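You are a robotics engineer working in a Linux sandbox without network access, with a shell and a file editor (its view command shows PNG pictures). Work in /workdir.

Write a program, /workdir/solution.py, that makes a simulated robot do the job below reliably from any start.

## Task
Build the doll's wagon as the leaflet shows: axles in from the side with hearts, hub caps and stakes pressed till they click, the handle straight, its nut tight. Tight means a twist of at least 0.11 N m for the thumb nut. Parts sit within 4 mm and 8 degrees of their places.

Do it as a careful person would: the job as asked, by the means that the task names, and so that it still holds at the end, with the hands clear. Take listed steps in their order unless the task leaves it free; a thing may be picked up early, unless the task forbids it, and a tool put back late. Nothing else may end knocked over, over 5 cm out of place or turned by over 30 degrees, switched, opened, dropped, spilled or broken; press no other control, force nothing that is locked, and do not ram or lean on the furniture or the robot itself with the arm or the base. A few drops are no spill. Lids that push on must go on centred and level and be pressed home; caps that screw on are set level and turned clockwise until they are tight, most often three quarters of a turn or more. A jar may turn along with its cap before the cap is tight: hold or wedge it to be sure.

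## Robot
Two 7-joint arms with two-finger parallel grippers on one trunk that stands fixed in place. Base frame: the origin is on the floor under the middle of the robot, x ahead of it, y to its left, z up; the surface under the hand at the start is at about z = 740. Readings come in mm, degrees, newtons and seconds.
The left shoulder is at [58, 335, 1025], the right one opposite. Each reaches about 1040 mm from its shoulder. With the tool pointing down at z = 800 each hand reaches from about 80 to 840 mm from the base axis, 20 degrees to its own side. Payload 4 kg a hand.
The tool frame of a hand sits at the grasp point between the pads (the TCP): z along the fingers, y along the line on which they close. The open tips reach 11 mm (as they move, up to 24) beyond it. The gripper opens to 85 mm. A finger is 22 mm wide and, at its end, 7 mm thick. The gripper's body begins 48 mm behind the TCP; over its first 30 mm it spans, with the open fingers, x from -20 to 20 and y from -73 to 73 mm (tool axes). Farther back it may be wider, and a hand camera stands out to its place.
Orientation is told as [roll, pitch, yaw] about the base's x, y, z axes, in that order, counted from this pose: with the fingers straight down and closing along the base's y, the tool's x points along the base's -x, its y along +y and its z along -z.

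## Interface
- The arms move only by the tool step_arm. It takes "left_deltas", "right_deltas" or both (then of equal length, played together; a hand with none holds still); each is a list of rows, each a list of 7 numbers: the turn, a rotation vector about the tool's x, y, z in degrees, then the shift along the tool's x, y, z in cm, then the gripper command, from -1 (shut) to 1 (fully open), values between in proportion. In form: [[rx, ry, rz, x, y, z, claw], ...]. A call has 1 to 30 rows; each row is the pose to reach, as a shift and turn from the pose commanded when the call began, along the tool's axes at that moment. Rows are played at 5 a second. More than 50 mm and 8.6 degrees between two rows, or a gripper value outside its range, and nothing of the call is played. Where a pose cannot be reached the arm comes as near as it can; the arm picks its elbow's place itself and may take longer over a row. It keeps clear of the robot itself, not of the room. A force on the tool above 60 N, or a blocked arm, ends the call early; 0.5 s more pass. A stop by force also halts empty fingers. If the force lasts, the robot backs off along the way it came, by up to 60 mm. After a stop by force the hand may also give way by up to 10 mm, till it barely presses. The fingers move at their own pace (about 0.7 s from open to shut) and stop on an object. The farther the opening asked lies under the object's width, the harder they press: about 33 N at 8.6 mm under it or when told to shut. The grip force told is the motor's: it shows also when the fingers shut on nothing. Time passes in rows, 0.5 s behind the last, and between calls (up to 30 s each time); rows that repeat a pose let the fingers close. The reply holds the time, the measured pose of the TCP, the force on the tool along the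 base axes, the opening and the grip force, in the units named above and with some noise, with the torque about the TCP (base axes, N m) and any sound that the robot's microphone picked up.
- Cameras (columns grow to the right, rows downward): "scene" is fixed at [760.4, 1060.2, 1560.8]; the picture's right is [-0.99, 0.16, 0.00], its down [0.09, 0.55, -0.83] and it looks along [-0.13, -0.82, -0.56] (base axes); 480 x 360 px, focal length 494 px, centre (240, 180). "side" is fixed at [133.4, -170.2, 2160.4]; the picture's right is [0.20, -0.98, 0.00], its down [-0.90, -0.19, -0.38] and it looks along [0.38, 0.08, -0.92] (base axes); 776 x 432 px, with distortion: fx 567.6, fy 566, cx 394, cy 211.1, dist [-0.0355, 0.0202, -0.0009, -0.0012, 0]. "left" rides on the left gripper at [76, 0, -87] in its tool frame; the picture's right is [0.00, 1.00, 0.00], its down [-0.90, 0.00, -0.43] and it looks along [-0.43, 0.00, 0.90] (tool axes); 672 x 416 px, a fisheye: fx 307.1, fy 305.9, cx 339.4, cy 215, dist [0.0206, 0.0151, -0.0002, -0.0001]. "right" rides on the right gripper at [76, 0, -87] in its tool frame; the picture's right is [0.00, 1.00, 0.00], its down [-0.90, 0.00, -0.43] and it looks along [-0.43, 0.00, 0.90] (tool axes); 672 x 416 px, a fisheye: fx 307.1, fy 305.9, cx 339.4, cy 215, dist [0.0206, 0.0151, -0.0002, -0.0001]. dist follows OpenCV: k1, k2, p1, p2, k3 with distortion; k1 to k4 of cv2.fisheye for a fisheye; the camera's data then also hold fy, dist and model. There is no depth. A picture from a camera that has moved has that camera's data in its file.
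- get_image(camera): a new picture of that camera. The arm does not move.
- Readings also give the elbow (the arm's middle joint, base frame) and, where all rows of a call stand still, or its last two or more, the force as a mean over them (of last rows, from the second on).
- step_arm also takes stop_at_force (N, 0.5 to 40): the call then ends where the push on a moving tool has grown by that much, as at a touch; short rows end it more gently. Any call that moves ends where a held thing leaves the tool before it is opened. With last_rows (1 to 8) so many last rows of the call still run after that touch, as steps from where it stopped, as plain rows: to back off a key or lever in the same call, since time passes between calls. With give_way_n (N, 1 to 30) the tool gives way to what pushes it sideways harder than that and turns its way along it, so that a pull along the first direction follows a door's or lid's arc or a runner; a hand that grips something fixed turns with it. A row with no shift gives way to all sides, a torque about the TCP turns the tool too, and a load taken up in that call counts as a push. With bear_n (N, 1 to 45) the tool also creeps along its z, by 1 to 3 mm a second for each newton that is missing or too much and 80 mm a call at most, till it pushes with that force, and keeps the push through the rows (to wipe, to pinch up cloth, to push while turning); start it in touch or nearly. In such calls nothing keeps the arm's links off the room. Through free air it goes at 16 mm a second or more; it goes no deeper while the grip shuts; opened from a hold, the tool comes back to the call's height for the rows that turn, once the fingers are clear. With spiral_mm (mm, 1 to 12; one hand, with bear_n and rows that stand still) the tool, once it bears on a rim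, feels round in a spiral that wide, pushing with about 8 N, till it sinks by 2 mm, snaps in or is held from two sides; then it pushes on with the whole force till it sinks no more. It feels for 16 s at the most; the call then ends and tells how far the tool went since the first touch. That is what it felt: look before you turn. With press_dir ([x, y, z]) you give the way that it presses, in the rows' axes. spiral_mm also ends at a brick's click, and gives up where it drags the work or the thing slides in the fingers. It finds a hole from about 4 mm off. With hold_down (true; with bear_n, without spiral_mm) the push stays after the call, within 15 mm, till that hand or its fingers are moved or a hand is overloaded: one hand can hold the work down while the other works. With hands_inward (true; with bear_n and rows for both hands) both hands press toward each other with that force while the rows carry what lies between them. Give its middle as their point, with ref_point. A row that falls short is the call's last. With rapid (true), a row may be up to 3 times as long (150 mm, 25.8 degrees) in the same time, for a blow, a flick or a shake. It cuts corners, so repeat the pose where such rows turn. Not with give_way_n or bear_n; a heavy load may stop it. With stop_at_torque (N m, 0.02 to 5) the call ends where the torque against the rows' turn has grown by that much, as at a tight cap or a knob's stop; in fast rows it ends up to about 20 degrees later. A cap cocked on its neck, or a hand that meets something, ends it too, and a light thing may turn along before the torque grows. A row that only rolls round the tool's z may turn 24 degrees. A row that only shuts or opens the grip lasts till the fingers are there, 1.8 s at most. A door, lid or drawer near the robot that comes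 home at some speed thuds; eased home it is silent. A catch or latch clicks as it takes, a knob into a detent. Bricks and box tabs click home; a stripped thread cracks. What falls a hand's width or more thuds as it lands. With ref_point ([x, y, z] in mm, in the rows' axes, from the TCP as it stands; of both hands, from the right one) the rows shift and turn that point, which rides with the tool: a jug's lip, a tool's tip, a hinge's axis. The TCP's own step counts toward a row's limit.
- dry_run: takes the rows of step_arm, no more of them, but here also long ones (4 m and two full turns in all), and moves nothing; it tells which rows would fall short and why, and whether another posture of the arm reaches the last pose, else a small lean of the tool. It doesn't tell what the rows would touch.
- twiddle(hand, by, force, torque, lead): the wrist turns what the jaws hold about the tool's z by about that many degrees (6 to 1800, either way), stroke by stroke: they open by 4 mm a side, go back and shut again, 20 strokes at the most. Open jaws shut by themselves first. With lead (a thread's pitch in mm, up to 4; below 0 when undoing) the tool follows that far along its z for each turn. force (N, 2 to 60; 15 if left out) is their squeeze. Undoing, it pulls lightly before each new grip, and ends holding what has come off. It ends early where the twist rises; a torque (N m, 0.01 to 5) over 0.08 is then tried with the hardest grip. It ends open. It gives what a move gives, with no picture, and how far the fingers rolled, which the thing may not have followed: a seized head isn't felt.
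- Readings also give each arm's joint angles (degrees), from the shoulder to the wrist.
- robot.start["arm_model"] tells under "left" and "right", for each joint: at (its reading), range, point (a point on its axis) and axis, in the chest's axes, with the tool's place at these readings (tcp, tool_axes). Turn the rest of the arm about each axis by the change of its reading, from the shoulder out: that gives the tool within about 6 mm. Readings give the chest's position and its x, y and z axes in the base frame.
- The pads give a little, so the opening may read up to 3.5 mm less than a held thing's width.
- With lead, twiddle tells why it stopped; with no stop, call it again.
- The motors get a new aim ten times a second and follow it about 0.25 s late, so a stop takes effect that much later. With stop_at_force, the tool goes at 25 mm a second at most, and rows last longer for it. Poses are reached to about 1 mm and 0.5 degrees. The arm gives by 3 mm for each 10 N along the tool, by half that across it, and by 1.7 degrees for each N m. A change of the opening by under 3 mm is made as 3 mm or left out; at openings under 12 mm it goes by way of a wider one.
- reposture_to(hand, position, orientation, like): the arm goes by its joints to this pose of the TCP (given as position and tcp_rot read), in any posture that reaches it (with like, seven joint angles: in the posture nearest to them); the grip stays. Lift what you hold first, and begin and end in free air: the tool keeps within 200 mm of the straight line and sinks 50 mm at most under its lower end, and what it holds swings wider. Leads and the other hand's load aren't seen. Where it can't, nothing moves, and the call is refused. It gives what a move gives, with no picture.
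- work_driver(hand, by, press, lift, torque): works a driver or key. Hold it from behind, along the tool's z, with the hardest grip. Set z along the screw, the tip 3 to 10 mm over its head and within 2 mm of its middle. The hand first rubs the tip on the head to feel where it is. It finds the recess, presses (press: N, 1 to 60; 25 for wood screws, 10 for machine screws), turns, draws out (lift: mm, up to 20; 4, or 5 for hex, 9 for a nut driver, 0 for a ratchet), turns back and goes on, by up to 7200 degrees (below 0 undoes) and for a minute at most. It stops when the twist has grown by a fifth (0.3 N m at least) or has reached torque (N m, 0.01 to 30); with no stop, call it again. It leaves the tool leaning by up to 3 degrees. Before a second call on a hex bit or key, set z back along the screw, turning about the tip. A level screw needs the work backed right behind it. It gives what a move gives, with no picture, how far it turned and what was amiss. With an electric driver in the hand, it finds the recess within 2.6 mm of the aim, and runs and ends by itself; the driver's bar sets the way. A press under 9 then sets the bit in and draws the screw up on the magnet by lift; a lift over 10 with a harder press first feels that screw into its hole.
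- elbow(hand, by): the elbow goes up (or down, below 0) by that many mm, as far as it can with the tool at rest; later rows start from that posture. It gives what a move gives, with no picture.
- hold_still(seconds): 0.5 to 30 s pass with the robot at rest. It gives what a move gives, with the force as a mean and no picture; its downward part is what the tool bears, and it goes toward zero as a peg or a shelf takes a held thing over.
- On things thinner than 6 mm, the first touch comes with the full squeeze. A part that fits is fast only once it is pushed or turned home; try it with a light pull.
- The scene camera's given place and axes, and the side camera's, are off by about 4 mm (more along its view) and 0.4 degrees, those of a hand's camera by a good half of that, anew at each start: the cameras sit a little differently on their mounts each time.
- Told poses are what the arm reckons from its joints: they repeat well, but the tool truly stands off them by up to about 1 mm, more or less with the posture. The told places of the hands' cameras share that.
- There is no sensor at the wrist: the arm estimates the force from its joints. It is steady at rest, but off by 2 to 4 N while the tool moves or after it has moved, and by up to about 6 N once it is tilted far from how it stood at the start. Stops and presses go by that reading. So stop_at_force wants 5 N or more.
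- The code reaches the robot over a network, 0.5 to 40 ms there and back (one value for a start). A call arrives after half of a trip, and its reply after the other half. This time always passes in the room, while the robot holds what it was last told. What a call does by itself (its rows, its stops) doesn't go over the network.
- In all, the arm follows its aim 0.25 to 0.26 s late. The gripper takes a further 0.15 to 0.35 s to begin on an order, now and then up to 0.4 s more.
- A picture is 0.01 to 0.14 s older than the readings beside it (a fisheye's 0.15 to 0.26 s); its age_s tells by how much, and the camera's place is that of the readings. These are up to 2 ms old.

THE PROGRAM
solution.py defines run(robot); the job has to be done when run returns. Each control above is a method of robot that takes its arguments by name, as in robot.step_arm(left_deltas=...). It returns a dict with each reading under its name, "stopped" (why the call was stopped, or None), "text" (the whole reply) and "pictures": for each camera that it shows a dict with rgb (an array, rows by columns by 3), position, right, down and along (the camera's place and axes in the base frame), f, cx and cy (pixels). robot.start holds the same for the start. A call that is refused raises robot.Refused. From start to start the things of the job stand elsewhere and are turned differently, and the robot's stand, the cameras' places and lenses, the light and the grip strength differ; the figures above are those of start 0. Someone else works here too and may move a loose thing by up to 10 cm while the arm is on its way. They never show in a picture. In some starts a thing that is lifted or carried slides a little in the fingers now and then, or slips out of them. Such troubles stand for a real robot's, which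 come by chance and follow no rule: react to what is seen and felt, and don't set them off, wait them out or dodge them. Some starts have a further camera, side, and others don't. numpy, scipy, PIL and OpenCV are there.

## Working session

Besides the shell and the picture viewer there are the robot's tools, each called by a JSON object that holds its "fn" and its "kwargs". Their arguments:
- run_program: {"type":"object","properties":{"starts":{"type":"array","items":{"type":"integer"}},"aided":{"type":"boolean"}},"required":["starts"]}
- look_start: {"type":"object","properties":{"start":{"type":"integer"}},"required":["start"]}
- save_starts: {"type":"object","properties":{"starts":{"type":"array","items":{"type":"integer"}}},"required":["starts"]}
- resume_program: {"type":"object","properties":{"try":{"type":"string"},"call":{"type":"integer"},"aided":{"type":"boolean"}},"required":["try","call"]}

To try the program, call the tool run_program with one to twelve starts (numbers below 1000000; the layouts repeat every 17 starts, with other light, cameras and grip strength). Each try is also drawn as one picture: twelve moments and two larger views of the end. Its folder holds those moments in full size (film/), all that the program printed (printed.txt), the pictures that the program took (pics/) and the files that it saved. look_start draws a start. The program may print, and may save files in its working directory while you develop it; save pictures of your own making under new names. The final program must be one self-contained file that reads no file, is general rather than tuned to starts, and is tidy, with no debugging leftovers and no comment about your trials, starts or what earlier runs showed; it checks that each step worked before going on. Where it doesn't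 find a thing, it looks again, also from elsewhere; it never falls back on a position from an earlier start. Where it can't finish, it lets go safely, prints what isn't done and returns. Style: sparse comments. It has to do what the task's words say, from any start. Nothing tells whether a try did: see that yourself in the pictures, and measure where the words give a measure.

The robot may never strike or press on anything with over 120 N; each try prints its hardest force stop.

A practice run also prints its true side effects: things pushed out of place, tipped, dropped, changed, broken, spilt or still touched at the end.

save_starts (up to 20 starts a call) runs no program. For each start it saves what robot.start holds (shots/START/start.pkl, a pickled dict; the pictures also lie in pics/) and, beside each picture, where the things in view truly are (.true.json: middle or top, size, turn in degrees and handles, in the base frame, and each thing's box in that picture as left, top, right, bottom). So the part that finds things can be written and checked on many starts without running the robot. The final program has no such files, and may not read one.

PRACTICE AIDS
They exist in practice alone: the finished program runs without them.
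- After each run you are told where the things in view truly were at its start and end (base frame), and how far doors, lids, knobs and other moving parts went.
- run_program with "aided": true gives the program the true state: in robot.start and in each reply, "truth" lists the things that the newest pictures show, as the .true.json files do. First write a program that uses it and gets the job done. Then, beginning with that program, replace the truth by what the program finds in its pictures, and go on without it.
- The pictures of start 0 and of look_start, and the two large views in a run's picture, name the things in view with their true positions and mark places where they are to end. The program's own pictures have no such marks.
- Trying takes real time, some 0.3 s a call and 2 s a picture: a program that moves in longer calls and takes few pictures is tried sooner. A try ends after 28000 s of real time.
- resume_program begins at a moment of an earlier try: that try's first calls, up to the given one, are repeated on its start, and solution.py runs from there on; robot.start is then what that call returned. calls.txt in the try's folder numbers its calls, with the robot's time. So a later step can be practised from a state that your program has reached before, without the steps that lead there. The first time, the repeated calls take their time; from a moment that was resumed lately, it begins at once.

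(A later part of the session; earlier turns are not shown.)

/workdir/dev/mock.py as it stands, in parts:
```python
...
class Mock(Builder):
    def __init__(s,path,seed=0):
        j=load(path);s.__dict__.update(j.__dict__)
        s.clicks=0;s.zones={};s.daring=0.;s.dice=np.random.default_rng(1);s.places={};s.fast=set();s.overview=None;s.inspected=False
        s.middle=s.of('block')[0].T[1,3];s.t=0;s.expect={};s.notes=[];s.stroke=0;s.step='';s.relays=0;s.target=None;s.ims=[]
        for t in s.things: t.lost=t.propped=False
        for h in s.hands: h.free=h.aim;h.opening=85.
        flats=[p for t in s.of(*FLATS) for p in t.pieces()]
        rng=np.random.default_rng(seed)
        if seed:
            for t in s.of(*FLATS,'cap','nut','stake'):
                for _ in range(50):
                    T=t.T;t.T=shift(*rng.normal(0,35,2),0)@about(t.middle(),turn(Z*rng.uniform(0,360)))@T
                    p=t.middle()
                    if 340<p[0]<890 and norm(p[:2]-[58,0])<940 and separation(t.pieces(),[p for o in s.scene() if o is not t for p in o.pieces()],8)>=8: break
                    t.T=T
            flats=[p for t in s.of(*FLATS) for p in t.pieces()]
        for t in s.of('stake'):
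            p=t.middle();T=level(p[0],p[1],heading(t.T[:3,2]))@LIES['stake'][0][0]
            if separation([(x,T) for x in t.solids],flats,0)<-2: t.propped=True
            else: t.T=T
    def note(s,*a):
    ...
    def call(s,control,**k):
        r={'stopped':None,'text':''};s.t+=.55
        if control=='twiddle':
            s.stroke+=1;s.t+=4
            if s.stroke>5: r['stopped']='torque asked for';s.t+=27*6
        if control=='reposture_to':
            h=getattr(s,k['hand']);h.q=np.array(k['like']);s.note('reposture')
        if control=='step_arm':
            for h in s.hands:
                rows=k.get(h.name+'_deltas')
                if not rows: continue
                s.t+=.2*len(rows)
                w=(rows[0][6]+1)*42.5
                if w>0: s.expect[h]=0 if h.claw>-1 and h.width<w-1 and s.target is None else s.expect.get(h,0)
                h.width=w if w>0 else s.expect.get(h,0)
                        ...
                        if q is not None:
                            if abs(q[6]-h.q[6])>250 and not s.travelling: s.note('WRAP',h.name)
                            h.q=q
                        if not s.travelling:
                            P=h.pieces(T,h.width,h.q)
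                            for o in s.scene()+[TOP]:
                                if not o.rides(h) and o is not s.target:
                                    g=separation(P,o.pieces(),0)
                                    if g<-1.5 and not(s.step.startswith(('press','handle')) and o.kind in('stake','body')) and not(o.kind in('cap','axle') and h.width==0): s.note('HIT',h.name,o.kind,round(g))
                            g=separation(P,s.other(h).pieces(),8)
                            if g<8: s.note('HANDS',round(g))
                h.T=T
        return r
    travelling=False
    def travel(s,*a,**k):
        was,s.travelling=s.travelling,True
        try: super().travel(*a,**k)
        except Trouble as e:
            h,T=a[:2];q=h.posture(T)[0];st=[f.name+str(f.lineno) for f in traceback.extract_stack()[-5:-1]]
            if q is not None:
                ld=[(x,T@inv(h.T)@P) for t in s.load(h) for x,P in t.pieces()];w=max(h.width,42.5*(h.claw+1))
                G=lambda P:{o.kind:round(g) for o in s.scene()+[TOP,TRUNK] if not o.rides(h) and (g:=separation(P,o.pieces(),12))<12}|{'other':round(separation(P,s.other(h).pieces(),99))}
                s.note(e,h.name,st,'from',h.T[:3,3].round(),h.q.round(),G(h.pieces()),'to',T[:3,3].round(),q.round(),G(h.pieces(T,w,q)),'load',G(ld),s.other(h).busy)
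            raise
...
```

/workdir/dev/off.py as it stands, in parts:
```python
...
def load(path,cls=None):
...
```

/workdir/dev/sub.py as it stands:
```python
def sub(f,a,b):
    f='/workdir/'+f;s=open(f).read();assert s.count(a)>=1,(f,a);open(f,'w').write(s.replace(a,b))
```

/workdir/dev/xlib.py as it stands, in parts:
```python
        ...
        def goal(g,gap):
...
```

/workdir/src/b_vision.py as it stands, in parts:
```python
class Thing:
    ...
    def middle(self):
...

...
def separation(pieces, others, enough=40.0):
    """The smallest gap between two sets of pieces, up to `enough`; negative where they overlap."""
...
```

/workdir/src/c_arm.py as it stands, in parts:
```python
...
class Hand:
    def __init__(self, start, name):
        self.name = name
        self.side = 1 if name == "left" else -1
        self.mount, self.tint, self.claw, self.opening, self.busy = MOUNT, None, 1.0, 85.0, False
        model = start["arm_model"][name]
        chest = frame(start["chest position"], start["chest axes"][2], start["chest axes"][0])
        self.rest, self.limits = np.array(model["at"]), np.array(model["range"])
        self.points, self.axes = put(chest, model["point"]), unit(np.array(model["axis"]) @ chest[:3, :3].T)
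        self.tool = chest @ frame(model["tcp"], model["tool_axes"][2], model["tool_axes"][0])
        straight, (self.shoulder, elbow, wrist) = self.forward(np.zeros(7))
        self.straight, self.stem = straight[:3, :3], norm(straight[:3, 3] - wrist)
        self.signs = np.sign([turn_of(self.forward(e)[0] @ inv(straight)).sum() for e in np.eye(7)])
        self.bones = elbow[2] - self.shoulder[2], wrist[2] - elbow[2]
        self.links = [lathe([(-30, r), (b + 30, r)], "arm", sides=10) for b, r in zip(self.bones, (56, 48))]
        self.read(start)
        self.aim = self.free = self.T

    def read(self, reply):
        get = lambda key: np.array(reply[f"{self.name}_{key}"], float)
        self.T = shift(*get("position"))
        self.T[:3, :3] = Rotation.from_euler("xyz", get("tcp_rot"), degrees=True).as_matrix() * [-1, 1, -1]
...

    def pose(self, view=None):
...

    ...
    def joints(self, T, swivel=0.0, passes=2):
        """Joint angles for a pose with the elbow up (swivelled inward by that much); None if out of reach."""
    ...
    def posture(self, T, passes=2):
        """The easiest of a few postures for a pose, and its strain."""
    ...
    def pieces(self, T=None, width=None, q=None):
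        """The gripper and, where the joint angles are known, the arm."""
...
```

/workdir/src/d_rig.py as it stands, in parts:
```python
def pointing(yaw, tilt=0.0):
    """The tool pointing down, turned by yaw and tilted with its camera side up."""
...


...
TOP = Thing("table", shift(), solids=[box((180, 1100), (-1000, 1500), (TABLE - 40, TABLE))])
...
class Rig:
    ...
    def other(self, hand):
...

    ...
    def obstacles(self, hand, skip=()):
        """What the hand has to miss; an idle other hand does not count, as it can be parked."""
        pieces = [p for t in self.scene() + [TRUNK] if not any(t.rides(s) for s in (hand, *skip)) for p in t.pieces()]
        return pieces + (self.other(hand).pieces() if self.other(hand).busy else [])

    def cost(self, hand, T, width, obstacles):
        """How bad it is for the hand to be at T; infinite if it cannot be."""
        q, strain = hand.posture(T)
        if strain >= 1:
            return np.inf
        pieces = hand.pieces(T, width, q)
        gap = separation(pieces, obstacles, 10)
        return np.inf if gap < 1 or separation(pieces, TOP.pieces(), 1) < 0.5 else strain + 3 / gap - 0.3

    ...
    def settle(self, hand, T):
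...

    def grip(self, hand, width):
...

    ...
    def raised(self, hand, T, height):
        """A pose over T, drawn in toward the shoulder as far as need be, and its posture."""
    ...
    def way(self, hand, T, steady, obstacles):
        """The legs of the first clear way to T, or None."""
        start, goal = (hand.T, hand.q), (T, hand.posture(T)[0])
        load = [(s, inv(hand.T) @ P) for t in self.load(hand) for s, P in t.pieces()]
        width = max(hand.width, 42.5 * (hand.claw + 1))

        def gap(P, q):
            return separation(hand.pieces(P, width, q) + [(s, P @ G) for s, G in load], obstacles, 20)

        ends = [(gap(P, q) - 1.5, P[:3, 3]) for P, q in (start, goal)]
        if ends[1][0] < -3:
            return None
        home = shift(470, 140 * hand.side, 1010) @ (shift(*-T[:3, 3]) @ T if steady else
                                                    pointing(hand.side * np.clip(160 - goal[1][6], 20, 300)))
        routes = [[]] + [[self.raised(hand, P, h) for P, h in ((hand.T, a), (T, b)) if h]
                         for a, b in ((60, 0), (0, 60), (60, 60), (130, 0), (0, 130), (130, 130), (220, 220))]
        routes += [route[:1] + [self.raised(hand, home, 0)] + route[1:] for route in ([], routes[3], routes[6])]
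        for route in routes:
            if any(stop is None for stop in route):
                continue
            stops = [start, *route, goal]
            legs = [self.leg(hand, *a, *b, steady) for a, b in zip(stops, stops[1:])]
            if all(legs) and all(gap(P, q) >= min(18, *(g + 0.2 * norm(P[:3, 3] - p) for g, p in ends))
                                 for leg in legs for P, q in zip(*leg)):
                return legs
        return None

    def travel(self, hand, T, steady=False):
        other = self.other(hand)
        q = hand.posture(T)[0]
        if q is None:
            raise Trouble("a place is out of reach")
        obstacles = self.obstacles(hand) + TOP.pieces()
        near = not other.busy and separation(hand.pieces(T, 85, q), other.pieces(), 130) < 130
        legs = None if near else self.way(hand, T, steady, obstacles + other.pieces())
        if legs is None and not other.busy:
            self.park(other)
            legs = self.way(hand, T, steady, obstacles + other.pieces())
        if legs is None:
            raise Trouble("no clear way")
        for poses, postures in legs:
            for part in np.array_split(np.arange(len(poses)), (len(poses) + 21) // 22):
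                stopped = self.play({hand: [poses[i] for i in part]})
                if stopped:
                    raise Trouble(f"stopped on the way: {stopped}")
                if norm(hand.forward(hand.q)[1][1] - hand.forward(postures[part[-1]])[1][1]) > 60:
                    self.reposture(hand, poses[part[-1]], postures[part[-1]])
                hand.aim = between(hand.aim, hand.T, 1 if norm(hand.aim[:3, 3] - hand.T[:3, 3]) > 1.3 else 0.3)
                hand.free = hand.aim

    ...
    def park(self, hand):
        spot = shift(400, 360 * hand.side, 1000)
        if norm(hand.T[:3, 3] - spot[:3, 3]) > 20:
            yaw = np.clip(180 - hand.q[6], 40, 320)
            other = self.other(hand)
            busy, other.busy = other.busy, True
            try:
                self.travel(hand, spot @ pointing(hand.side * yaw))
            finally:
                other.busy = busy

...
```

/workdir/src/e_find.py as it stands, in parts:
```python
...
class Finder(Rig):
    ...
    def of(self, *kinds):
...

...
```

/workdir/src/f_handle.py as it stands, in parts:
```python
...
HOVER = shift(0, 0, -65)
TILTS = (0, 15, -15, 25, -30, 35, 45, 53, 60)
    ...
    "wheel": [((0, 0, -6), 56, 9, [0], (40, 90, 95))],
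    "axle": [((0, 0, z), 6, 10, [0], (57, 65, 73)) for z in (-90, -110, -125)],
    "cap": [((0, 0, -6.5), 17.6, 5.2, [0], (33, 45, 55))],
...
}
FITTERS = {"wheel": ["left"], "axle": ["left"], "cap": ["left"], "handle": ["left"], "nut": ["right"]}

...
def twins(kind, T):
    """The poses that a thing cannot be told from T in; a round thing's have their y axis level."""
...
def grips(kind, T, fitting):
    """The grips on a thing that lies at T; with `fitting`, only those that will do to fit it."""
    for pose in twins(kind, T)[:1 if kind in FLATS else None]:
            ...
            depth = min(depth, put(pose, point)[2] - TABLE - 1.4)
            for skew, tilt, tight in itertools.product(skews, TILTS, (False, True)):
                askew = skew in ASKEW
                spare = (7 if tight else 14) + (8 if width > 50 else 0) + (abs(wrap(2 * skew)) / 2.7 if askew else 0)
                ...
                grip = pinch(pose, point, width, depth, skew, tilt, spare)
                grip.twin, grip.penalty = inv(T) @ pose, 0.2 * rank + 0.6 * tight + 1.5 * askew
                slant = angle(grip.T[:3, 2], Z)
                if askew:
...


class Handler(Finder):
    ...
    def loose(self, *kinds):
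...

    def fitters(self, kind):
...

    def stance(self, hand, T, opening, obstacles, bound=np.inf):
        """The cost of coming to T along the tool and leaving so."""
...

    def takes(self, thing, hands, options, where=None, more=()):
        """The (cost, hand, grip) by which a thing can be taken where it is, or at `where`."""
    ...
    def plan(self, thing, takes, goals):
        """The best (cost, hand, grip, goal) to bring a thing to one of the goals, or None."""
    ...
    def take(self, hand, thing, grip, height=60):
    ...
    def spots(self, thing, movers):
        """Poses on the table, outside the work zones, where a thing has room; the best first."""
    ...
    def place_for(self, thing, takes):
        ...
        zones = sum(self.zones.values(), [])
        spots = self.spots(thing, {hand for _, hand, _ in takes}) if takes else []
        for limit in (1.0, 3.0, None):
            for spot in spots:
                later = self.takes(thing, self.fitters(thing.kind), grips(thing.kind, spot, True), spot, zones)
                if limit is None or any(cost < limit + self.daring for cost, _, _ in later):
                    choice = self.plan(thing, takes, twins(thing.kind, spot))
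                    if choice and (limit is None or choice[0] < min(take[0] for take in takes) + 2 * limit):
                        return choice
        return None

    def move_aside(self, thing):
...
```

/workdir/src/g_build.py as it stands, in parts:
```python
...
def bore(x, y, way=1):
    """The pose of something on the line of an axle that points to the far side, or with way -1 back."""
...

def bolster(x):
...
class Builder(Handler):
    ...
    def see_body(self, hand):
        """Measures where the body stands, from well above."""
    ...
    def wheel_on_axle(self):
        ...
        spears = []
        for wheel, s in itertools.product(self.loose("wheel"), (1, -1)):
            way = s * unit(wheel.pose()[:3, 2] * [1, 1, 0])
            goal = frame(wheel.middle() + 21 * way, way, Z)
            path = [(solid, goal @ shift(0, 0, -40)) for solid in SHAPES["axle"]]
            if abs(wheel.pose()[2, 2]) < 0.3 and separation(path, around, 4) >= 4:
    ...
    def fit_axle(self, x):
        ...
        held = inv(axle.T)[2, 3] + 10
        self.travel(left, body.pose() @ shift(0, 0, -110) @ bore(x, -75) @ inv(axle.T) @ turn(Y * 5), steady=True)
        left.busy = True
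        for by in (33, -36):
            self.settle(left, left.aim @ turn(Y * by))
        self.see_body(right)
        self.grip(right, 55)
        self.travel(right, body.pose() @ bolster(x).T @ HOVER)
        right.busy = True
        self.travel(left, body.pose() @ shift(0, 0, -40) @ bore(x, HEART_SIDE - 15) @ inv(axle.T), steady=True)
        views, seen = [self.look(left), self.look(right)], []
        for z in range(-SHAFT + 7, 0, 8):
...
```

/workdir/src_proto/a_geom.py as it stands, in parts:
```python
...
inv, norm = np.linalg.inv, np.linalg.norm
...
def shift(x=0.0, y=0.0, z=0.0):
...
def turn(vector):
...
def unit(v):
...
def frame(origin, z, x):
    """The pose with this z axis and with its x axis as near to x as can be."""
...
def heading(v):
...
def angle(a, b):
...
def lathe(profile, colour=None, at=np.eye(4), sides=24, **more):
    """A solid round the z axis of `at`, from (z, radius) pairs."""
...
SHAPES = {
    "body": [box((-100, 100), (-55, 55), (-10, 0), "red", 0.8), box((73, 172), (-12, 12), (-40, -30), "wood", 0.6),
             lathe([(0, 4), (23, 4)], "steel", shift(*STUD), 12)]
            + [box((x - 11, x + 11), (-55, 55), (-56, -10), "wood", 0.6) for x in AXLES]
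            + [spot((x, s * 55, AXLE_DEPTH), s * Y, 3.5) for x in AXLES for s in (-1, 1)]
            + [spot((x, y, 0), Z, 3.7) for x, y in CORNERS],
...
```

```bash
cd /workdir && python3 - <<'E'
exec(open('dev/sub.py').read())
sub('src/d_rig.py','''        q, strain = hand.posture(T)
        if strain >= 1:
            return np.inf
        pieces''','''        q, strain = hand.posture(T, 1)
        if strain >= 1:
            return np.inf
        pieces''')
sub('src/d_rig.py','''        home = shift(470, 140 * hand.side, 1010) @ (shift(*-T[:3, 3]) @ T if steady else
                                                    pointing(hand.side * np.clip(160 - goal[1][6], 20, 300)))
''','''        turned = shift(*-T[:3, 3]) @ T if steady else pointing(hand.side * np.clip(160 - goal[1][6], 20, 300))
''')
sub('src/d_rig.py','''        routes += [route[:1] + [self.raised(hand, home, 0)] + route[1:] for route in ([], routes[3], routes[6])]
''','''        routes += [route[:1] + [self.raised(hand, shift(x, y * hand.side, 1010) @ turned, 0)] + route[1:]
                   for x, y in ((470, 140), (470, 400)) for route in ([], routes[3], routes[6])]
''')
sub('src/g_build.py','''        self.travel(left, body.pose() @ shift(0, 0, -110) @ bore(x, -75) @ inv(axle.T) @ turn(Y * 5), steady=True)
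        left.busy = True
        for by in (33, -36):
            self.settle(left, left.aim @ turn(Y * by))
        self.see_body(right)
        self.grip(right, 55)
        self.travel(right, body.pose() @ bolster(x).T @ HOVER)
        right.busy = True
''','''        left.busy = True
        self.see_body(right)
        self.grip(right, 55)
        self.travel(right, body.pose() @ bolster(x).T @ HOVER)
        right.busy = True
        self.travel(left, body.pose() @ shift(0, 0, -90) @ bore(x, -110) @ inv(axle.T) @ turn(Y * 5), steady=True)
        for by in (33, -36):
            self.settle(left, left.aim @ turn(Y * by))
''')
sub('dev/mock.py',"s.note('HIT',h.name,o.kind,round(g))","s.note('HIT',h.name,o.kind,round(g),s.where())")
sub('dev/mock.py',"s.note('HANDS',round(g))","s.note('HANDS',round(g),s.where())")
sub('dev/mock.py',"    travelling=False\n","    travelling=False\n    def where(s): return [f.name+str(f.lineno) for f in traceback.extract_stack() if f.filename=='lib' and f.name not in('play','lines','line','settle','build')][-2:]\n")
sub('dev/mock.py',"s.note('reposture')","0")
E
(OMP_NUM_THREADS=1 python3 dev/mock.py 0 1 2 3 > /tmp/m1.txt 2>&1 &  OMP_NUM_THREADS=1 python3 dev/mock.py 4 7 9 11 > /tmp/m2.txt 2>&1; wait); cat /tmp/m1.txt /tmp/m2.txt | cut -c1-330 | uniq
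```

```text
Still running in the background as job /tmp/bash_jobs.1000/1d86556ac72c (pid 5743).
```

```bash
cd /workdir; cat /tmp/m1.txt /tmp/m2.txt | cut -c1-330 | uniq
```

```text
===== 0
{'axles': (490, -110, 0), 'wheels': (490, -150, 180), 'upright': (480, -160, 80)}
front right stake: no clear way
front axle: HIT left wheel -6 ['let_go1156', 'grip726']
rear axle: HIT left wheel -6 ['let_go1156', 'grip726']
front right stake: no clear way right ['fetch1244', 'take1143', 'reach76', 'reach1122'] from [ 400. -360. 1000.] [ -5.   8.  -0. 107.  -0.  65.  67.] {'other': 99} to [565. 170. 804.] [  65.   75.    0.   41.   54.   78. -114.] {'other': 13} load {'other': 99} False
front right stake: no clear way right ['fetch1244', 'take1143', 'reach76', 'reach1122'] from [ 400. -360. 1000.] [ -5.   8.  -0. 107.  -0.  65.  67.] {'other': 99} to [573. 166. 813.] [  62.   71.    0.   42.   47.   75. -108.] {'other': -16} load {'other': 99} False
front right stake: no clear way right ['fetch1244', 'take1143', 'reach76', 'reach1122'] from [ 400. -360. 1000.] [ -5.   8.  -0. 107.  -0.  65.  67.] {'other': 99} to [559. 174. 796.] [  67.   80.    0.   38.   60.   82. -118.] {'other': 14} load {'other': 99} False
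0 left 10 relays 4 sim 917 cpu 35
===== 4
{'axles': (490, -150, 0), 'wheels': (490, -150, 180), 'upright': (500, -160, 80)}
front axle: the axle cannot be taken

4 left 20 relays 14 sim 186 cpu 414
```

```bash
cd /workdir; kill -- -$(cat /tmp/bash_jobs.1000/1d86556ac72c/pid); python3 dev/maps.py >/dev/null; python3 - <<'E'
exec(open('/workdir/dev/off.py').read())
for d in sorted(glob.glob('/workdir/runs/03[67]_*')):
    job=load(d+'/mark_survey.pkl');f=lambda k:[(*map(int,t.middle()[:2].round()),round(heading(t.T[:3,0]))) for t in job.of(k)][0]
    print(d.split('start')[1],'block',f('block'),'cradle',f('cradle'),'rack',f('rack'),'body',f('body'),'sh',job.left.shoulder.round())
E
```

```text
1 block (745, 13, 0) cradle (690, 272, -125) rack (527, 374, 11) body (597, 20, 89) sh [  60.  336. 1025.]
2 block (745, -37, 0) cradle (695, 304, -90) rack (591, 259, 0) body (645, 26, 86) sh [  60.  335. 1025.]
3 block (744, 12, 0) cradle (721, 376, -85) rack (519, 350, 167) body (604, 48, 90) sh [  60.  335. 1025.]
4 block (744, -87, 0) cradle (751, 285, -105) rack (509, 284, 24) body (598, -77, 90) sh [  60.  336. 1025.]
5 block (745, -87, 0) cradle (774, 273, -88) rack (520, 255, 6) body (606, -52, 90) sh [  60.  335. 1025.]
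6 block (732, -116, 175) cradle (716, 225, -113) rack (562, 195, 174) body (618, -167, 91) sh [  60.  335. 1025.]
8 block (745, -88, 0) cradle (696, 252, -90) rack (556, 219, 21) body (618, -59, 90) sh [  60.  335. 1025.]
9 block (745, -138, 0) cradle (694, 176, -86) rack (573, 158, 175) body (587, -76, 89) sh [  60.  335. 1025.]
0 block (745, -87, 0) cradle (679, 266, -84) rack (507, 213, 16) body (614, -65, 93) sh [  60.  335. 1025.]
10 block (745, -137, 0) cradle (678, 201, -105) rack (555, 236, 1) body (616, -52, 91) sh [  60.  335. 1025.]
11 block (745, -187, 0) cradle (714, 185, -102) rack (567, 178, 171) body (582, -156, 90) sh [  60.  335. 1025.]
12 block (795, -138, 0) cradle (723, 213, -89) rack (572, 164, 17) body (655, -102, 90) sh [  60.  335. 1025.]
13 block (746, -87, 0) cradle (714, 296, -98) rack (466, 181, 33) body (606, -65, 94) sh [  60.  335. 1025.]
14 block (795, -37, 0) cradle (640, 282, -81) rack (492, 202, 14) body (658, -16, 88) sh [  60.  335. 1025.]
15 block (745, 12, 0) cradle (681, 337, -88) rack (544, 389, 164) body (643, 60, 95) sh [  60.  335. 1025.]
16 block (745, -87, 0) cradle (665, 302, -89) rack (505, 259, 148) body (621, -39, 99) sh [  60.  335. 1025.]
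7 block (745, -187, 0) cradle (638, 175, -119) rack (447, 79, 154) body (615, -187, 84) sh [  60.  335. 1025.]
```

View /workdir/v/a.png

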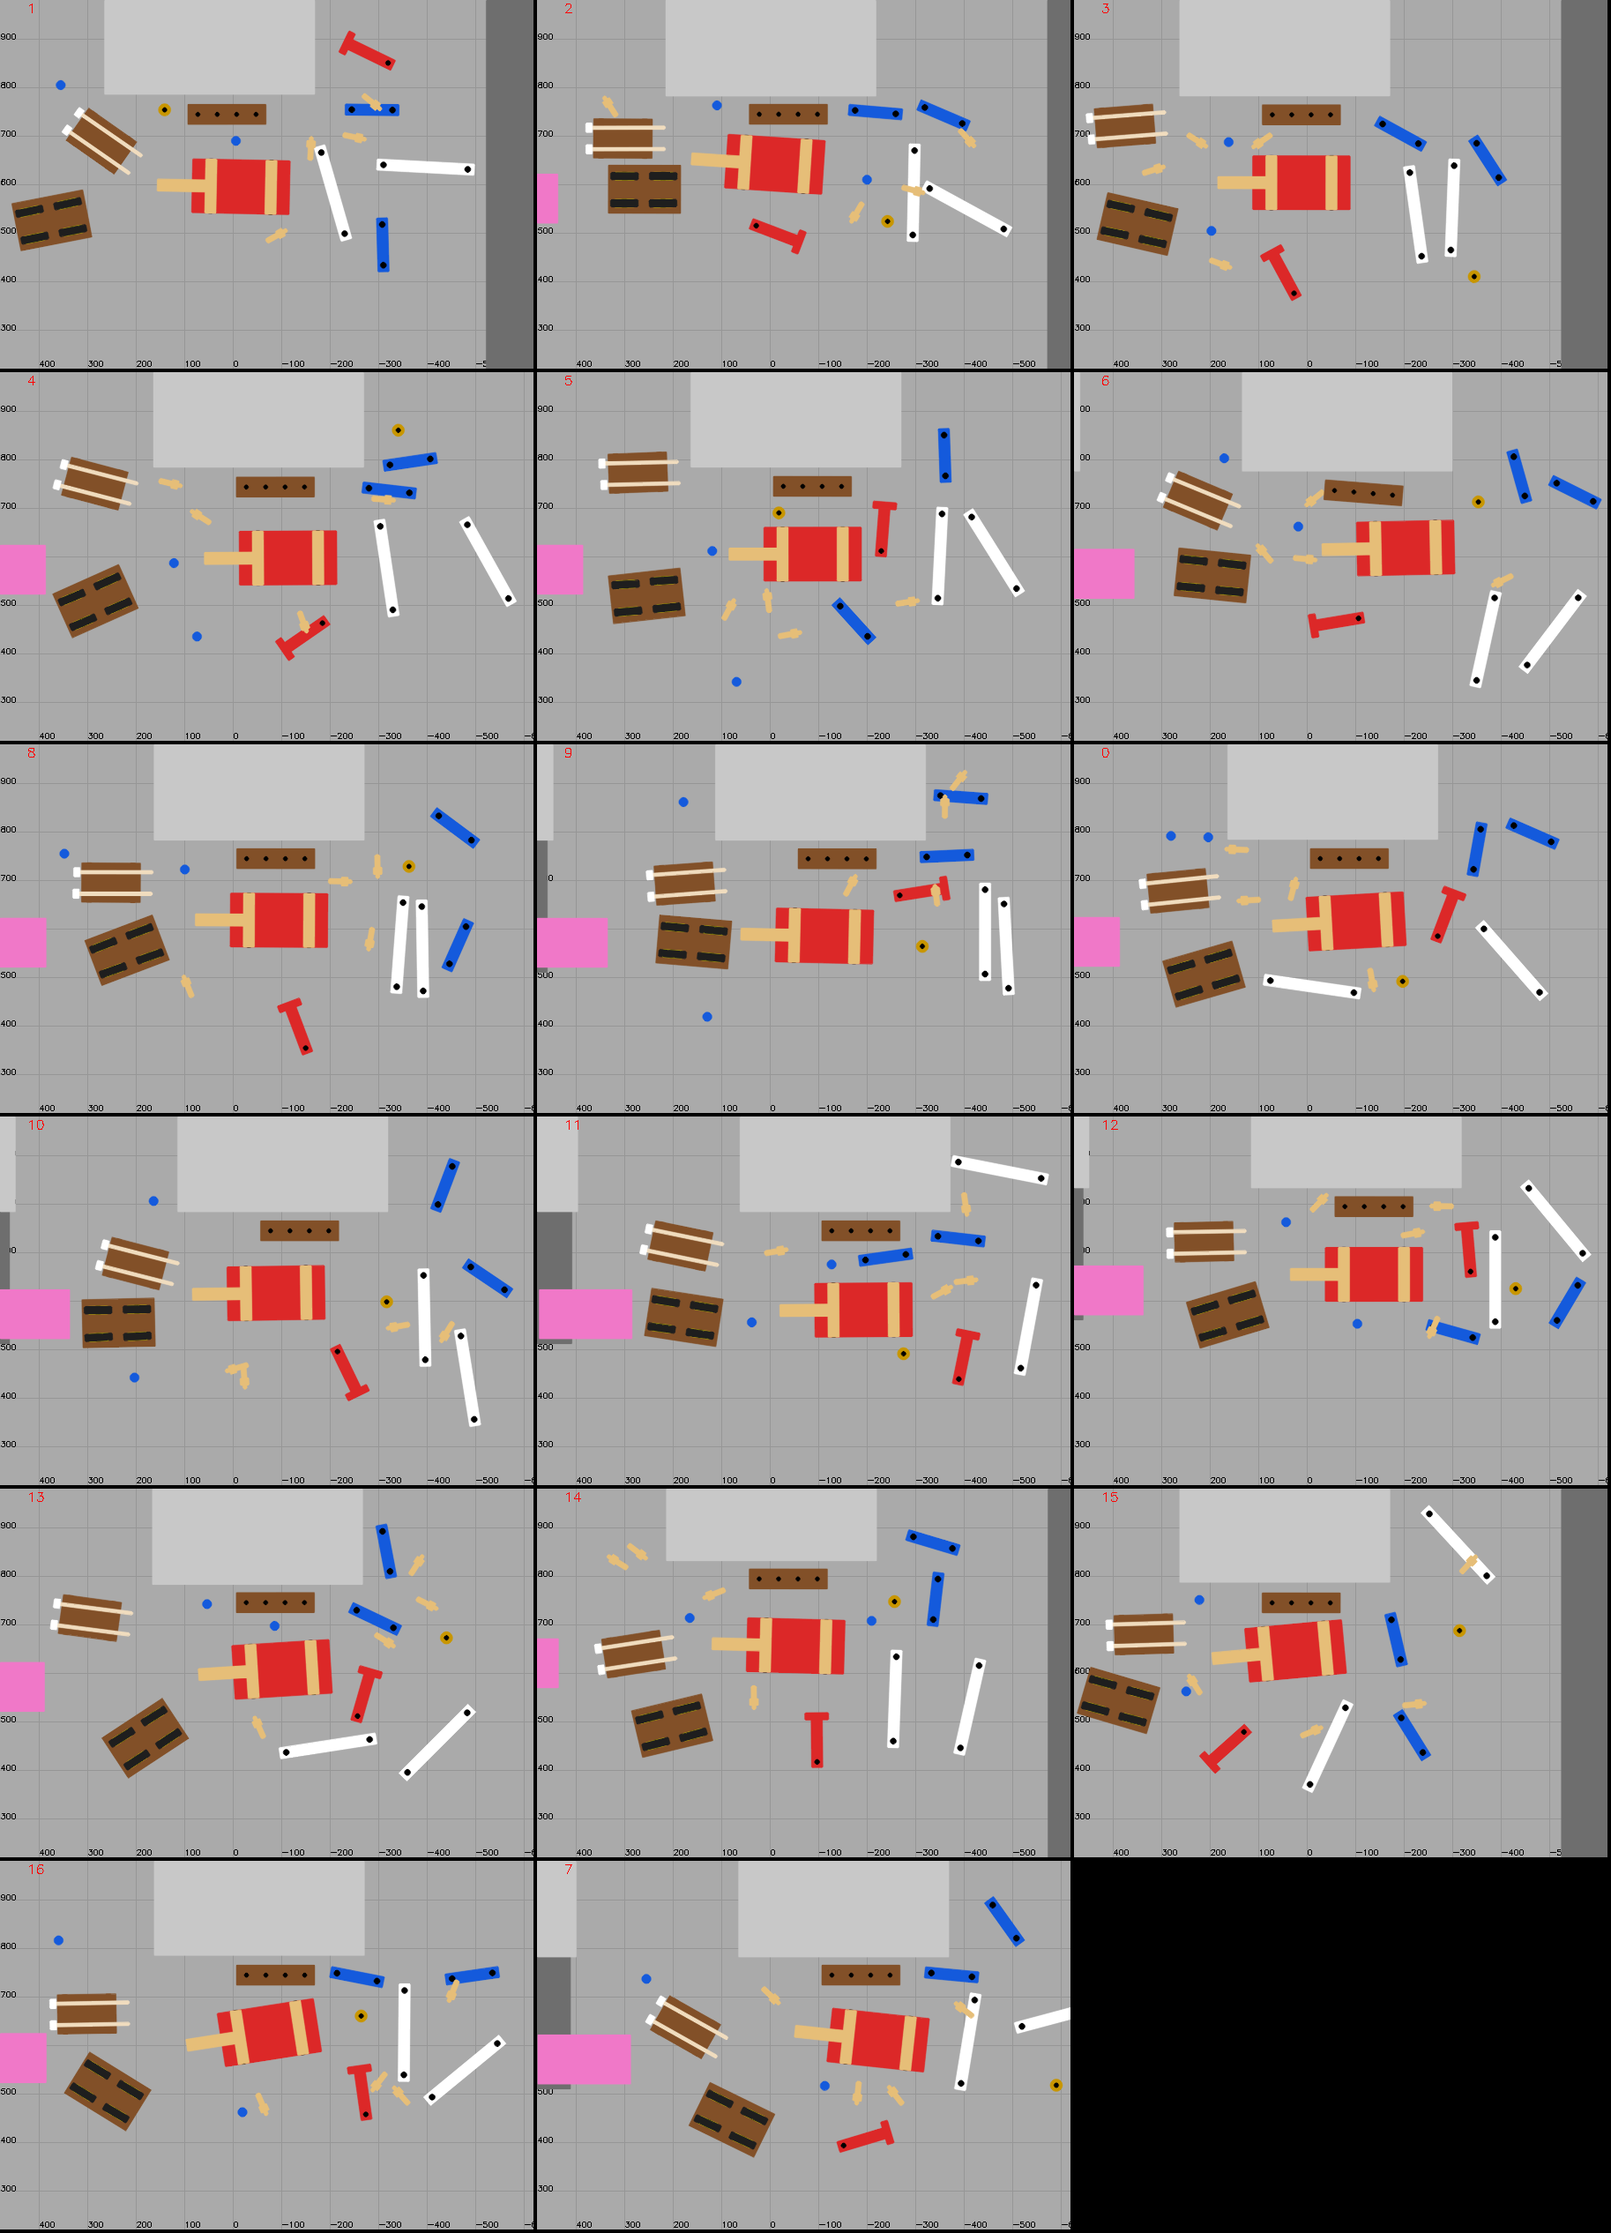

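```bash
cd /workdir; cat > /tmp/t.py <<'E'
exec(open('/workdir/dev/mock.py').read().split("if __name__")[0])
for n in range(17):
    job=Mock(glob.glob(f'/workdir/runs/03[67]_start{n}/mark_survey.pkl')[0]);L=job.left
    out=[]
    for a in job.of('axle'):
        tk=sorted(job.takes(a,[L],grips('axle',a.pose(),True)),key=lambda t:t[0])
        out.append((len(tk),round(tk[0][0],2) if tk else None))
        if not tk:
            g=min(grips('axle',a.pose(),True),key=lambda g:g.penalty);why(job,L,a,[g],[a.pose()@g.twin])
    g=min(grips('axle',a.pose(),True),key=lambda g:g.penalty)
    sp=[]
    for w in job.of('wheel'):
        way=unit(w.pose()[:3,2]*[1,1,0]);r=[]
        for s in (1,-1):
            goal=frame(w.middle()+21*s*way,s*way,Z)
            path=[(x,goal@shift(0,0,-40)) for x in SHAPES['axle']]
            c=min(job.stance(L,goal@g.held,20,job.obstacles(L,[a])) for g in grips('axle',a.pose(),True) if g.penalty<.3)
            if separation(path,job.obstacles(L,job.of('axle')),4)>=4: r.append(round(float(c),2))
        sp.append(r)
    print(n,out,sp)
E
python3 /tmp/t.py | sed 's/np.float64//g'
```

```text
Traceback (most recent call last):
  File "/tmp/t.py", line 1, in <module>
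    exec(open('/workdir/dev/mock.py').read().split("if __name__")[0])
    ~~~~^^^^^^^^^^^^^^^^^^^^^^^^^^^^^^^^^^^^^^^^^^^^^^^^^^^^^^^^^^^^^
  File "<string>", line 1
    exec(open('/workdir/dev/maps.py').read().split("
                                                   ^
SyntaxError: unterminated string literal (detected at line 1)
```

```bash
cd /workdir; sed -i '1s/.*/exec(open("\/workdir\/dev\/mock.py").read().rsplit("if __name__",1)[0])/' /tmp/t.py; python3 /tmp/t.py | sed 's/np.float64//g'
```

```text
0 [(2, (0.29)), (8, (0.42))] [[1.39], [1.92], [], []]
[711.2  263.88 777.8 ] [ -3.  80.  -0.  17. -20.  99. 128.] 1.07 {'cradle7': 4.1, 'axle9': 6.9, 'table24': 11.1}
[726.82 286.48 836.71] None 9.0 {}
1 [(2, (0.88)), (0, None)] [[inf], [inf], [inf], [inf]]
2 [(8, (0.29)), (8, (0.4))] [[1.77], [inf], [], [inf]]
3 [(8, (0.29)), (8, (0.72))] [[inf], [inf], [inf], [inf]]
[732.11 300.03 777.8 ] [ -8.  75.  -0.  29. -23.  87. 116.] 0.46 {'cradle7': 5.1, 'axle8': 6.9, 'table24': 11.1}
[739.05 326.61 836.71] [-10.  76.  -0.  16. -23.  99. 113.] 1.12 {}
[773.88 285.44 777.8 ] None 9.0 {'cradle7': 4.2, 'axle9': 6.9, 'table24': 11.1}
[780.75 312.04 836.71] None 9.0 {}
4 [(0, None), (0, None)] [[1.52], [inf], [0.83], [inf]]
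[793.92 281.62 777.8 ] None 9.0 {'cradle7': 5.1, 'axle9': 6.9, 'table24': 11.1}
[793.28 309.08 836.71] None 9.0 {}
5 [(8, (0.37)), (0, None)] [[inf], [inf], [], [inf]]
[738.16 222.7  777.8 ] [ -1.  81.  -0.  15. -23.  94. 114.] 1.14 {'cradle7': 4.2, 'axle9': 6.9, 'table24': 11.1}
[748.61 248.11 836.71] None 9.0 {}
6 [(6, (0.55)), (0, None)] [[inf], [inf], [inf], [1.85]]
7 [(3, (0.37)), (8, (0.42))] [[inf], [], [inf], [inf]]
8 [(8, (0.29)), (8, (0.41))] [[0.8], [1.74], [inf], [inf]]
9 [(8, (0.29)), (8, (0.43))] [[inf], [inf], [1.91], [1.6]]
10 [(8, (0.29)), (8, (0.41))] [[inf], [inf], [inf], [inf]]
11 [(8, (0.29)), (8, (1.15))] [[inf], [inf], [inf], [1.81]]
12 [(4, (0.29)), (8, (0.41))] [[0.74], [1.23], [inf], []]
13 [(8, (0.29)), (6, (0.98))] [[0.4], [1.02], [], [0.31]]
14 [(4, (0.29)), (4, (0.46))] [[1.44], [inf], [0.84], [1.03]]
15 [(4, (0.29)), (8, (0.44))] [[inf], [], [1.59], [inf]]
[643.1  305.63 777.8 ] [-10.  56.  -0.  74. -29.  58. 117.] 0.0 {'cradle7': 5.1, 'axle8': 6.9, 'room23': -9.2, 'table24': 11.1}
[642.59 333.1  836.71] [-13.  52.  -0.  71. -27.  66. 115.] 0.0 {'room23': -6.8}
16 [(0, None), (4, (0.34))] [[1.59], [1.74], [1.83], [inf]]
```

```bash
cd /workdir; cat > /tmp/t.py <<'E'
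exec(open('/workdir/dev/mock.py').read().rsplit("if __name__",1)[0])
for n in (1,3,5,7,10):
    job=Mock(glob.glob(f'/workdir/runs/03[67]_start{n}/mark_survey.pkl')[0]);L=job.left
    a=job.of('axle')[0];print('==',n)
    G=[g for g in grips('axle',a.pose(),True) if g.penalty<.1]
    for w in job.of('wheel'):
        way=unit(w.pose()[:3,2]*[1,1,0]);r=[]
        for s in (1,-1):
            goal=frame(w.middle()+21*s*way,s*way,Z)
            path=[(x,goal@shift(0,0,-40)) for x in SHAPES['axle']]
            if separation(path,job.obstacles(L,job.of('axle')),4)>=4:
                for g in G:
                    if (goal@g.T)[2,2]<0:
                        T=goal@g.T;q,st=L.posture(T);pc=L.pieces(T,g.opening,q)
                        print(T[:3,3].round(),T[:3,2].round(1),None if q is None else q.round(),round(st,2),{o.kind:round(x) for o in job.things+job.fixed+[TOP] if (x:=separation(pc,o.pieces(),12))<8})
print(L.limits.T,[(g.T.round(1)) for g in G][:1],L.stem,L.bones)
E
python3 /tmp/t.py | sed 's/np.float64//g'
```

```text
== 1
[436. 317. 791.] [ 0.4  0.1 -0.9] [   9.   31.    0.  143.  154.   20. -174.] 1.15 {}
[421. 395. 791.] [ 0.4  0.1 -0.9] [ -10.   31.   -0.  146.  178.   22. -180.] 1.43 {}
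[630. 356. 791.] [-0.4 -0.1 -0.9] [-10.  73. -21.  35.  15.  99. 166.] 1.07 {}
[614. 434. 791.] [-0.4 -0.1 -0.9] [-16.  72. -21.  37.  17.  98. 172.] 1.38 {'room': -5}
== 3
[624. 370. 791.] [-0.4  0.1 -0.9] [   4.   70.   16.   39.   -8.   96. -162.] 0.78 {}
[606. 290. 791.] [-0.4  0.1 -0.9] [  11.   67.   16.   46.  -10.   93. -166.] 1.02 {}
[431. 411. 791.] [ 0.4 -0.1 -0.9] [ -24.   32.   -0.  140. -131.   19.  165.] 0.97 {}
[414. 334. 791.] [ 0.4 -0.1 -0.9] [  -8.   31.   -0.  147. -158.   23.  178.] 1.36 {}
== 5
[425. 206. 791.] [ 0.4  0.  -0.9] [  30.   32.    0.  139.  128.   18. -163.] 0.98 {}
[417. 287. 791.] [ 0.4  0.  -0.9] [  13.   31.    0.  146.  159.   22. -178.] 1.33 {}
[614. 302. 791.] [-0.4 -0.  -0.9] [ -5.  70. -21.  42.  15.  95. 167.] 1.14 {}
== 7
[553.  73. 791.] [-0.4  0.2 -0.9] [ 21.  70. -21.  41.  17.  96. 171.] 1.34 {}
[375. 158. 791.] [ 0.4 -0.2 -0.9] [  31.   31.    0.  147.  173.   23. -179.] 1.42 {}
[340.  86. 791.] [ 0.4 -0.2 -0.9] [  49.   31.    0.  143.  149.   20. -173.] 1.12 {}
== 10
[457. 194. 791.] [ 0.4  0.  -0.9] [   4.   38.  -33.  133.  107.   33. -133.] 0.91 {}
[455. 274. 791.] [ 0.4  0.  -0.9] [  13.   32.    0.  139.  155.   16. -171.] 1.06 {}
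[654. 200. 791.] [-0.4 -0.  -0.9] None 9.0 {'axle': 1}
[652. 280. 791.] [-0.4 -0.  -0.9] [  4.  79.   0.  18.  -2. 108. 175.] 1.21 {'cradle': 3}
[[-175. -126. -175.    2. -175. -117. -175.]
 [ 175.  126.  175.  145.  175.  117.  175.]] [array([[  0.4,   0. ,  -0.9,  16.8],
       [ -0. ,   1. ,   0. ,  -0. ],
       [  0.9,   0. ,   0.4, -91.6],
       [  0. ,   0. ,   0. ,   1. ]])] 309.5001088464653 ((420.7813180681146), (314.3625269218908))
```

```bash
cd /workdir && python3 - <<'E'
exec(open('dev/sub.py').read())
sub('src/f_handle.py','''"axle": [((0, 0, z), 6, 10, [0], (57, 65, 73)) for z in (-90, -110, -125)],''','''"axle": [((0, 0, z), 6, depth, [0], (57, 68, 92)) for depth in (10, 5.5) for z in (-90, -112)],''')
sub('src/f_handle.py','''            for skew, tilt, tight in itertools.product(skews, TILTS, (False, True)):
''','''            for skew, tilt, tight, roll in itertools.product(skews, TILTS, (False, True), ROLLS.get(kind, [0])):
''')
sub('src/f_handle.py','''                grip.twin, grip.penalty = inv(T) @ pose, 0.2 * rank + 0.6 * tight + 1.5 * askew
''','''                grip.twin = inv(T) @ pose @ turn(Z * roll)
                grip.penalty = 0.2 * rank + 0.6 * tight + 1.5 * askew + abs(roll) / 25
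''')
sub('src/f_handle.py','''FITTERS = {''','''ROLLS = {"axle": (0, 10, -10, 20, -20)}
FITTERS = {''')
sub('src/f_handle.py','''        spots = self.spots(thing, {hand for _, hand, _ in takes}) if takes else []
        for limit in (1.0, 3.0, None):
            for spot in spots:
                later = self.takes(thing, self.fitters(thing.kind), grips(thing.kind, spot, True), spot, zones)
                if limit is None or any(cost < limit + self.daring for cost, _, _ in later):
                    choice = self.plan(thing, takes, twins(thing.kind, spot))
                    if choice and (limit is None or choice[0] < min(take[0] for take in takes) + 2 * limit):
                        return choice
        return None
''','''        takes = sorted(takes, key=lambda take: take[0])[:12]
        best = np.inf, None
        for rank, spot in enumerate(self.spots(thing, {hand for _, hand, _ in takes}) if takes else []):
            if best[0] < 1.2 + rank / 15 + self.daring or rank > 70:
                break
            later = self.takes(thing, self.fitters(thing.kind), grips(thing.kind, spot, True), spot, zones)
            ease = min((take[0] for take in itertools.islice(later, 4)), default=8)
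            choice = ease < best[0] and self.plan(thing, takes, twins(thing.kind, spot))
            if choice and ease + (choice[0] - takes[0][0]) / 2 < best[0]:
                best = ease + (choice[0] - takes[0][0]) / 2, choice
        return best[1]
''')
sub('src/g_build.py','''        for wheel, s in itertools.product(self.loose("wheel"), (1, -1)):
            way = s * unit(wheel.pose()[:3, 2] * [1, 1, 0])
            goal = frame(wheel.middle() + 21 * way, way, Z)
''','''        for roll, wheel, s in itertools.product((0, 15, -15), self.loose("wheel"), (1, -1)):
            way = s * unit(wheel.pose()[:3, 2] * [1, 1, 0])
            goal = frame(wheel.middle() + 21 * way, way, Z) @ turn(Z * roll)
''')
sub('src/c_arm.py','''        self.read(start)
        self.aim = self.free = self.T
''','''        self.read(start)
        self.aim = self.free = self.T
        self.berth = shift(*((330, 500, 1000) if name == "left" else (370, -360, 1000)))
        T = self.berth @ turn(Y * 180)
        self.parked = self.pieces(T, 85, self.joints(T)) + [(lathe([(-210, 125), (20, 125)], "arm", sides=8), T)]
''')
sub('src/d_rig.py','''        """What the hand has to miss; an idle other hand does not count, as it can be parked."""''','''        """What the hand has to miss; an idle other hand counts as parked."""''')
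sub('src/d_rig.py','''        return pieces + (self.other(hand).pieces() if self.other(hand).busy else [])''','''        other = self.other(hand)
        return pieces + (other.pieces() if other.busy else other.parked)''')
sub('src/d_rig.py','''        spot = shift(400, 360 * hand.side, 1000)
        if norm(hand.T[:3, 3] - spot[:3, 3]) > 20:
''','''        if norm(hand.T[:3, 3] - hand.berth[:3, 3]) > 20:
''')
sub('src/d_rig.py','self.travel(hand, spot @ pointing','self.travel(hand, hand.berth @ pointing')
sub('src/d_rig.py','''        obstacles = self.obstacles(hand) + TOP.pieces()
        near =''','''        obstacles = [p for p in self.obstacles(hand) if p[0].colour not in ("arm", "finger")] + TOP.pieces()
        near =''')
sub('dev/mock.py',"for h in s.hands: h.free=h.aim;h.opening=85.","""for h in s.hands:
            h.free=h.aim;h.opening=85.;n=Hand(pickle.load(open('/workdir/shots/%s/start.pkl'%path.split('start')[1].split('/')[0],'rb')),h.name);h.berth,h.parked=n.berth,n.parked""")
E
cat > /tmp/t.py <<'E'
exec(open('/workdir/dev/mock.py').read().rsplit("if __name__",1)[0])
for n in range(17):
    job=Mock(glob.glob(f'/workdir/runs/03[67]_start{n}/mark_survey.pkl')[0]);L=job.left;t0=time.time()
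    around=job.obstacles(L,job.of('axle'));goals=[]
    for roll,w,s in itertools.product((0,15,-15),job.of('wheel'),(1,-1)):
        way=s*unit(w.pose()[:3,2]*[1,1,0]);goal=frame(w.middle()+21*way,way,Z)@turn(Z*roll)
        if separation([(x,goal@shift(0,0,-40)) for x in SHAPES['axle']],around,4)>=4: goals.append(goal)
    out=[]
    for a in job.of('axle'):
        p=job.plan(a,job.takes(a,[L],grips('axle',a.pose(),True)),goals)
        out.append(p and f'c{p[0]:.1f} slant{angle(p[2].T[:3,2],Z):.0f} z{p[2].T[2,3]:.0f} pick{angle((a.pose()@p[2].twin)[:3,0],Z):.0f} spear{angle(p[3][:3,0],Z):.0f} dir{p[3][0,2]:.0f}')
    print(n,out,round(time.time()-t0))
E
python3 /tmp/t.py
```

```text
0 ['c0.6 slant65 z-92 pick0 spear15 dir1', 'c0.6 slant75 z-90 pick0 spear15 dir1'] 2
1 ['c1.0 slant90 z-90 pick0 spear15 dir-1', 'c1.0 slant90 z-90 pick0 spear15 dir-1'] 2
2 ['c0.8 slant90 z-90 pick0 spear15 dir1', 'c0.8 slant90 z-90 pick0 spear15 dir1'] 3
3 ['c0.8 slant90 z-90 pick0 spear15 dir-1', 'c0.8 slant90 z-90 pick0 spear15 dir-1'] 2
4 ['c0.8 slant90 z-90 pick0 spear0 dir-1', 'c1.4 slant75 z-91 pick10 spear15 dir1'] 2
5 ['c1.1 slant75 z-90 pick0 spear15 dir1', 'c1.6 slant90 z-90 pick10 spear15 dir1'] 2
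6 ['c0.8 slant90 z-90 pick0 spear15 dir1', 'c0.9 slant90 z-90 pick0 spear15 dir1'] 2
7 ['c1.1 slant90 z-90 pick0 spear15 dir1', 'c1.1 slant90 z-90 pick0 spear15 dir1'] 3
8 ['c0.5 slant75 z-90 pick0 spear15 dir1', 'c0.5 slant75 z-90 pick0 spear15 dir1'] 2
9 ['c0.8 slant90 z-90 pick0 spear15 dir1', 'c0.8 slant90 z-90 pick0 spear15 dir1'] 2
10 ['c0.8 slant90 z-90 pick0 spear15 dir1', 'c0.8 slant90 z-90 pick0 spear15 dir1'] 2
11 ['c0.8 slant90 z-90 pick0 spear15 dir1', 'c1.0 slant90 z-90 pick0 spear15 dir1'] 2
12 ['c0.4 slant65 z-92 pick0 spear15 dir1', 'c0.5 slant75 z-90 pick0 spear15 dir1'] 2
13 ['c0.4 slant65 z-92 pick0 spear15 dir1', 'c0.6 slant75 z-90 pick0 spear15 dir1'] 2
14 ['c0.5 slant75 z-90 pick0 spear15 dir-1', 'c0.5 slant75 z-90 pick0 spear15 dir-1'] 2
15 ['c1.0 slant90 z-90 pick0 spear15 dir1', 'c1.0 slant90 z-90 pick0 spear15 dir1'] 3
16 ['c0.8 slant90 z-90 pick0 spear15 dir-1', 'c0.8 slant90 z-90 pick0 spear15 dir-1'] 2
```

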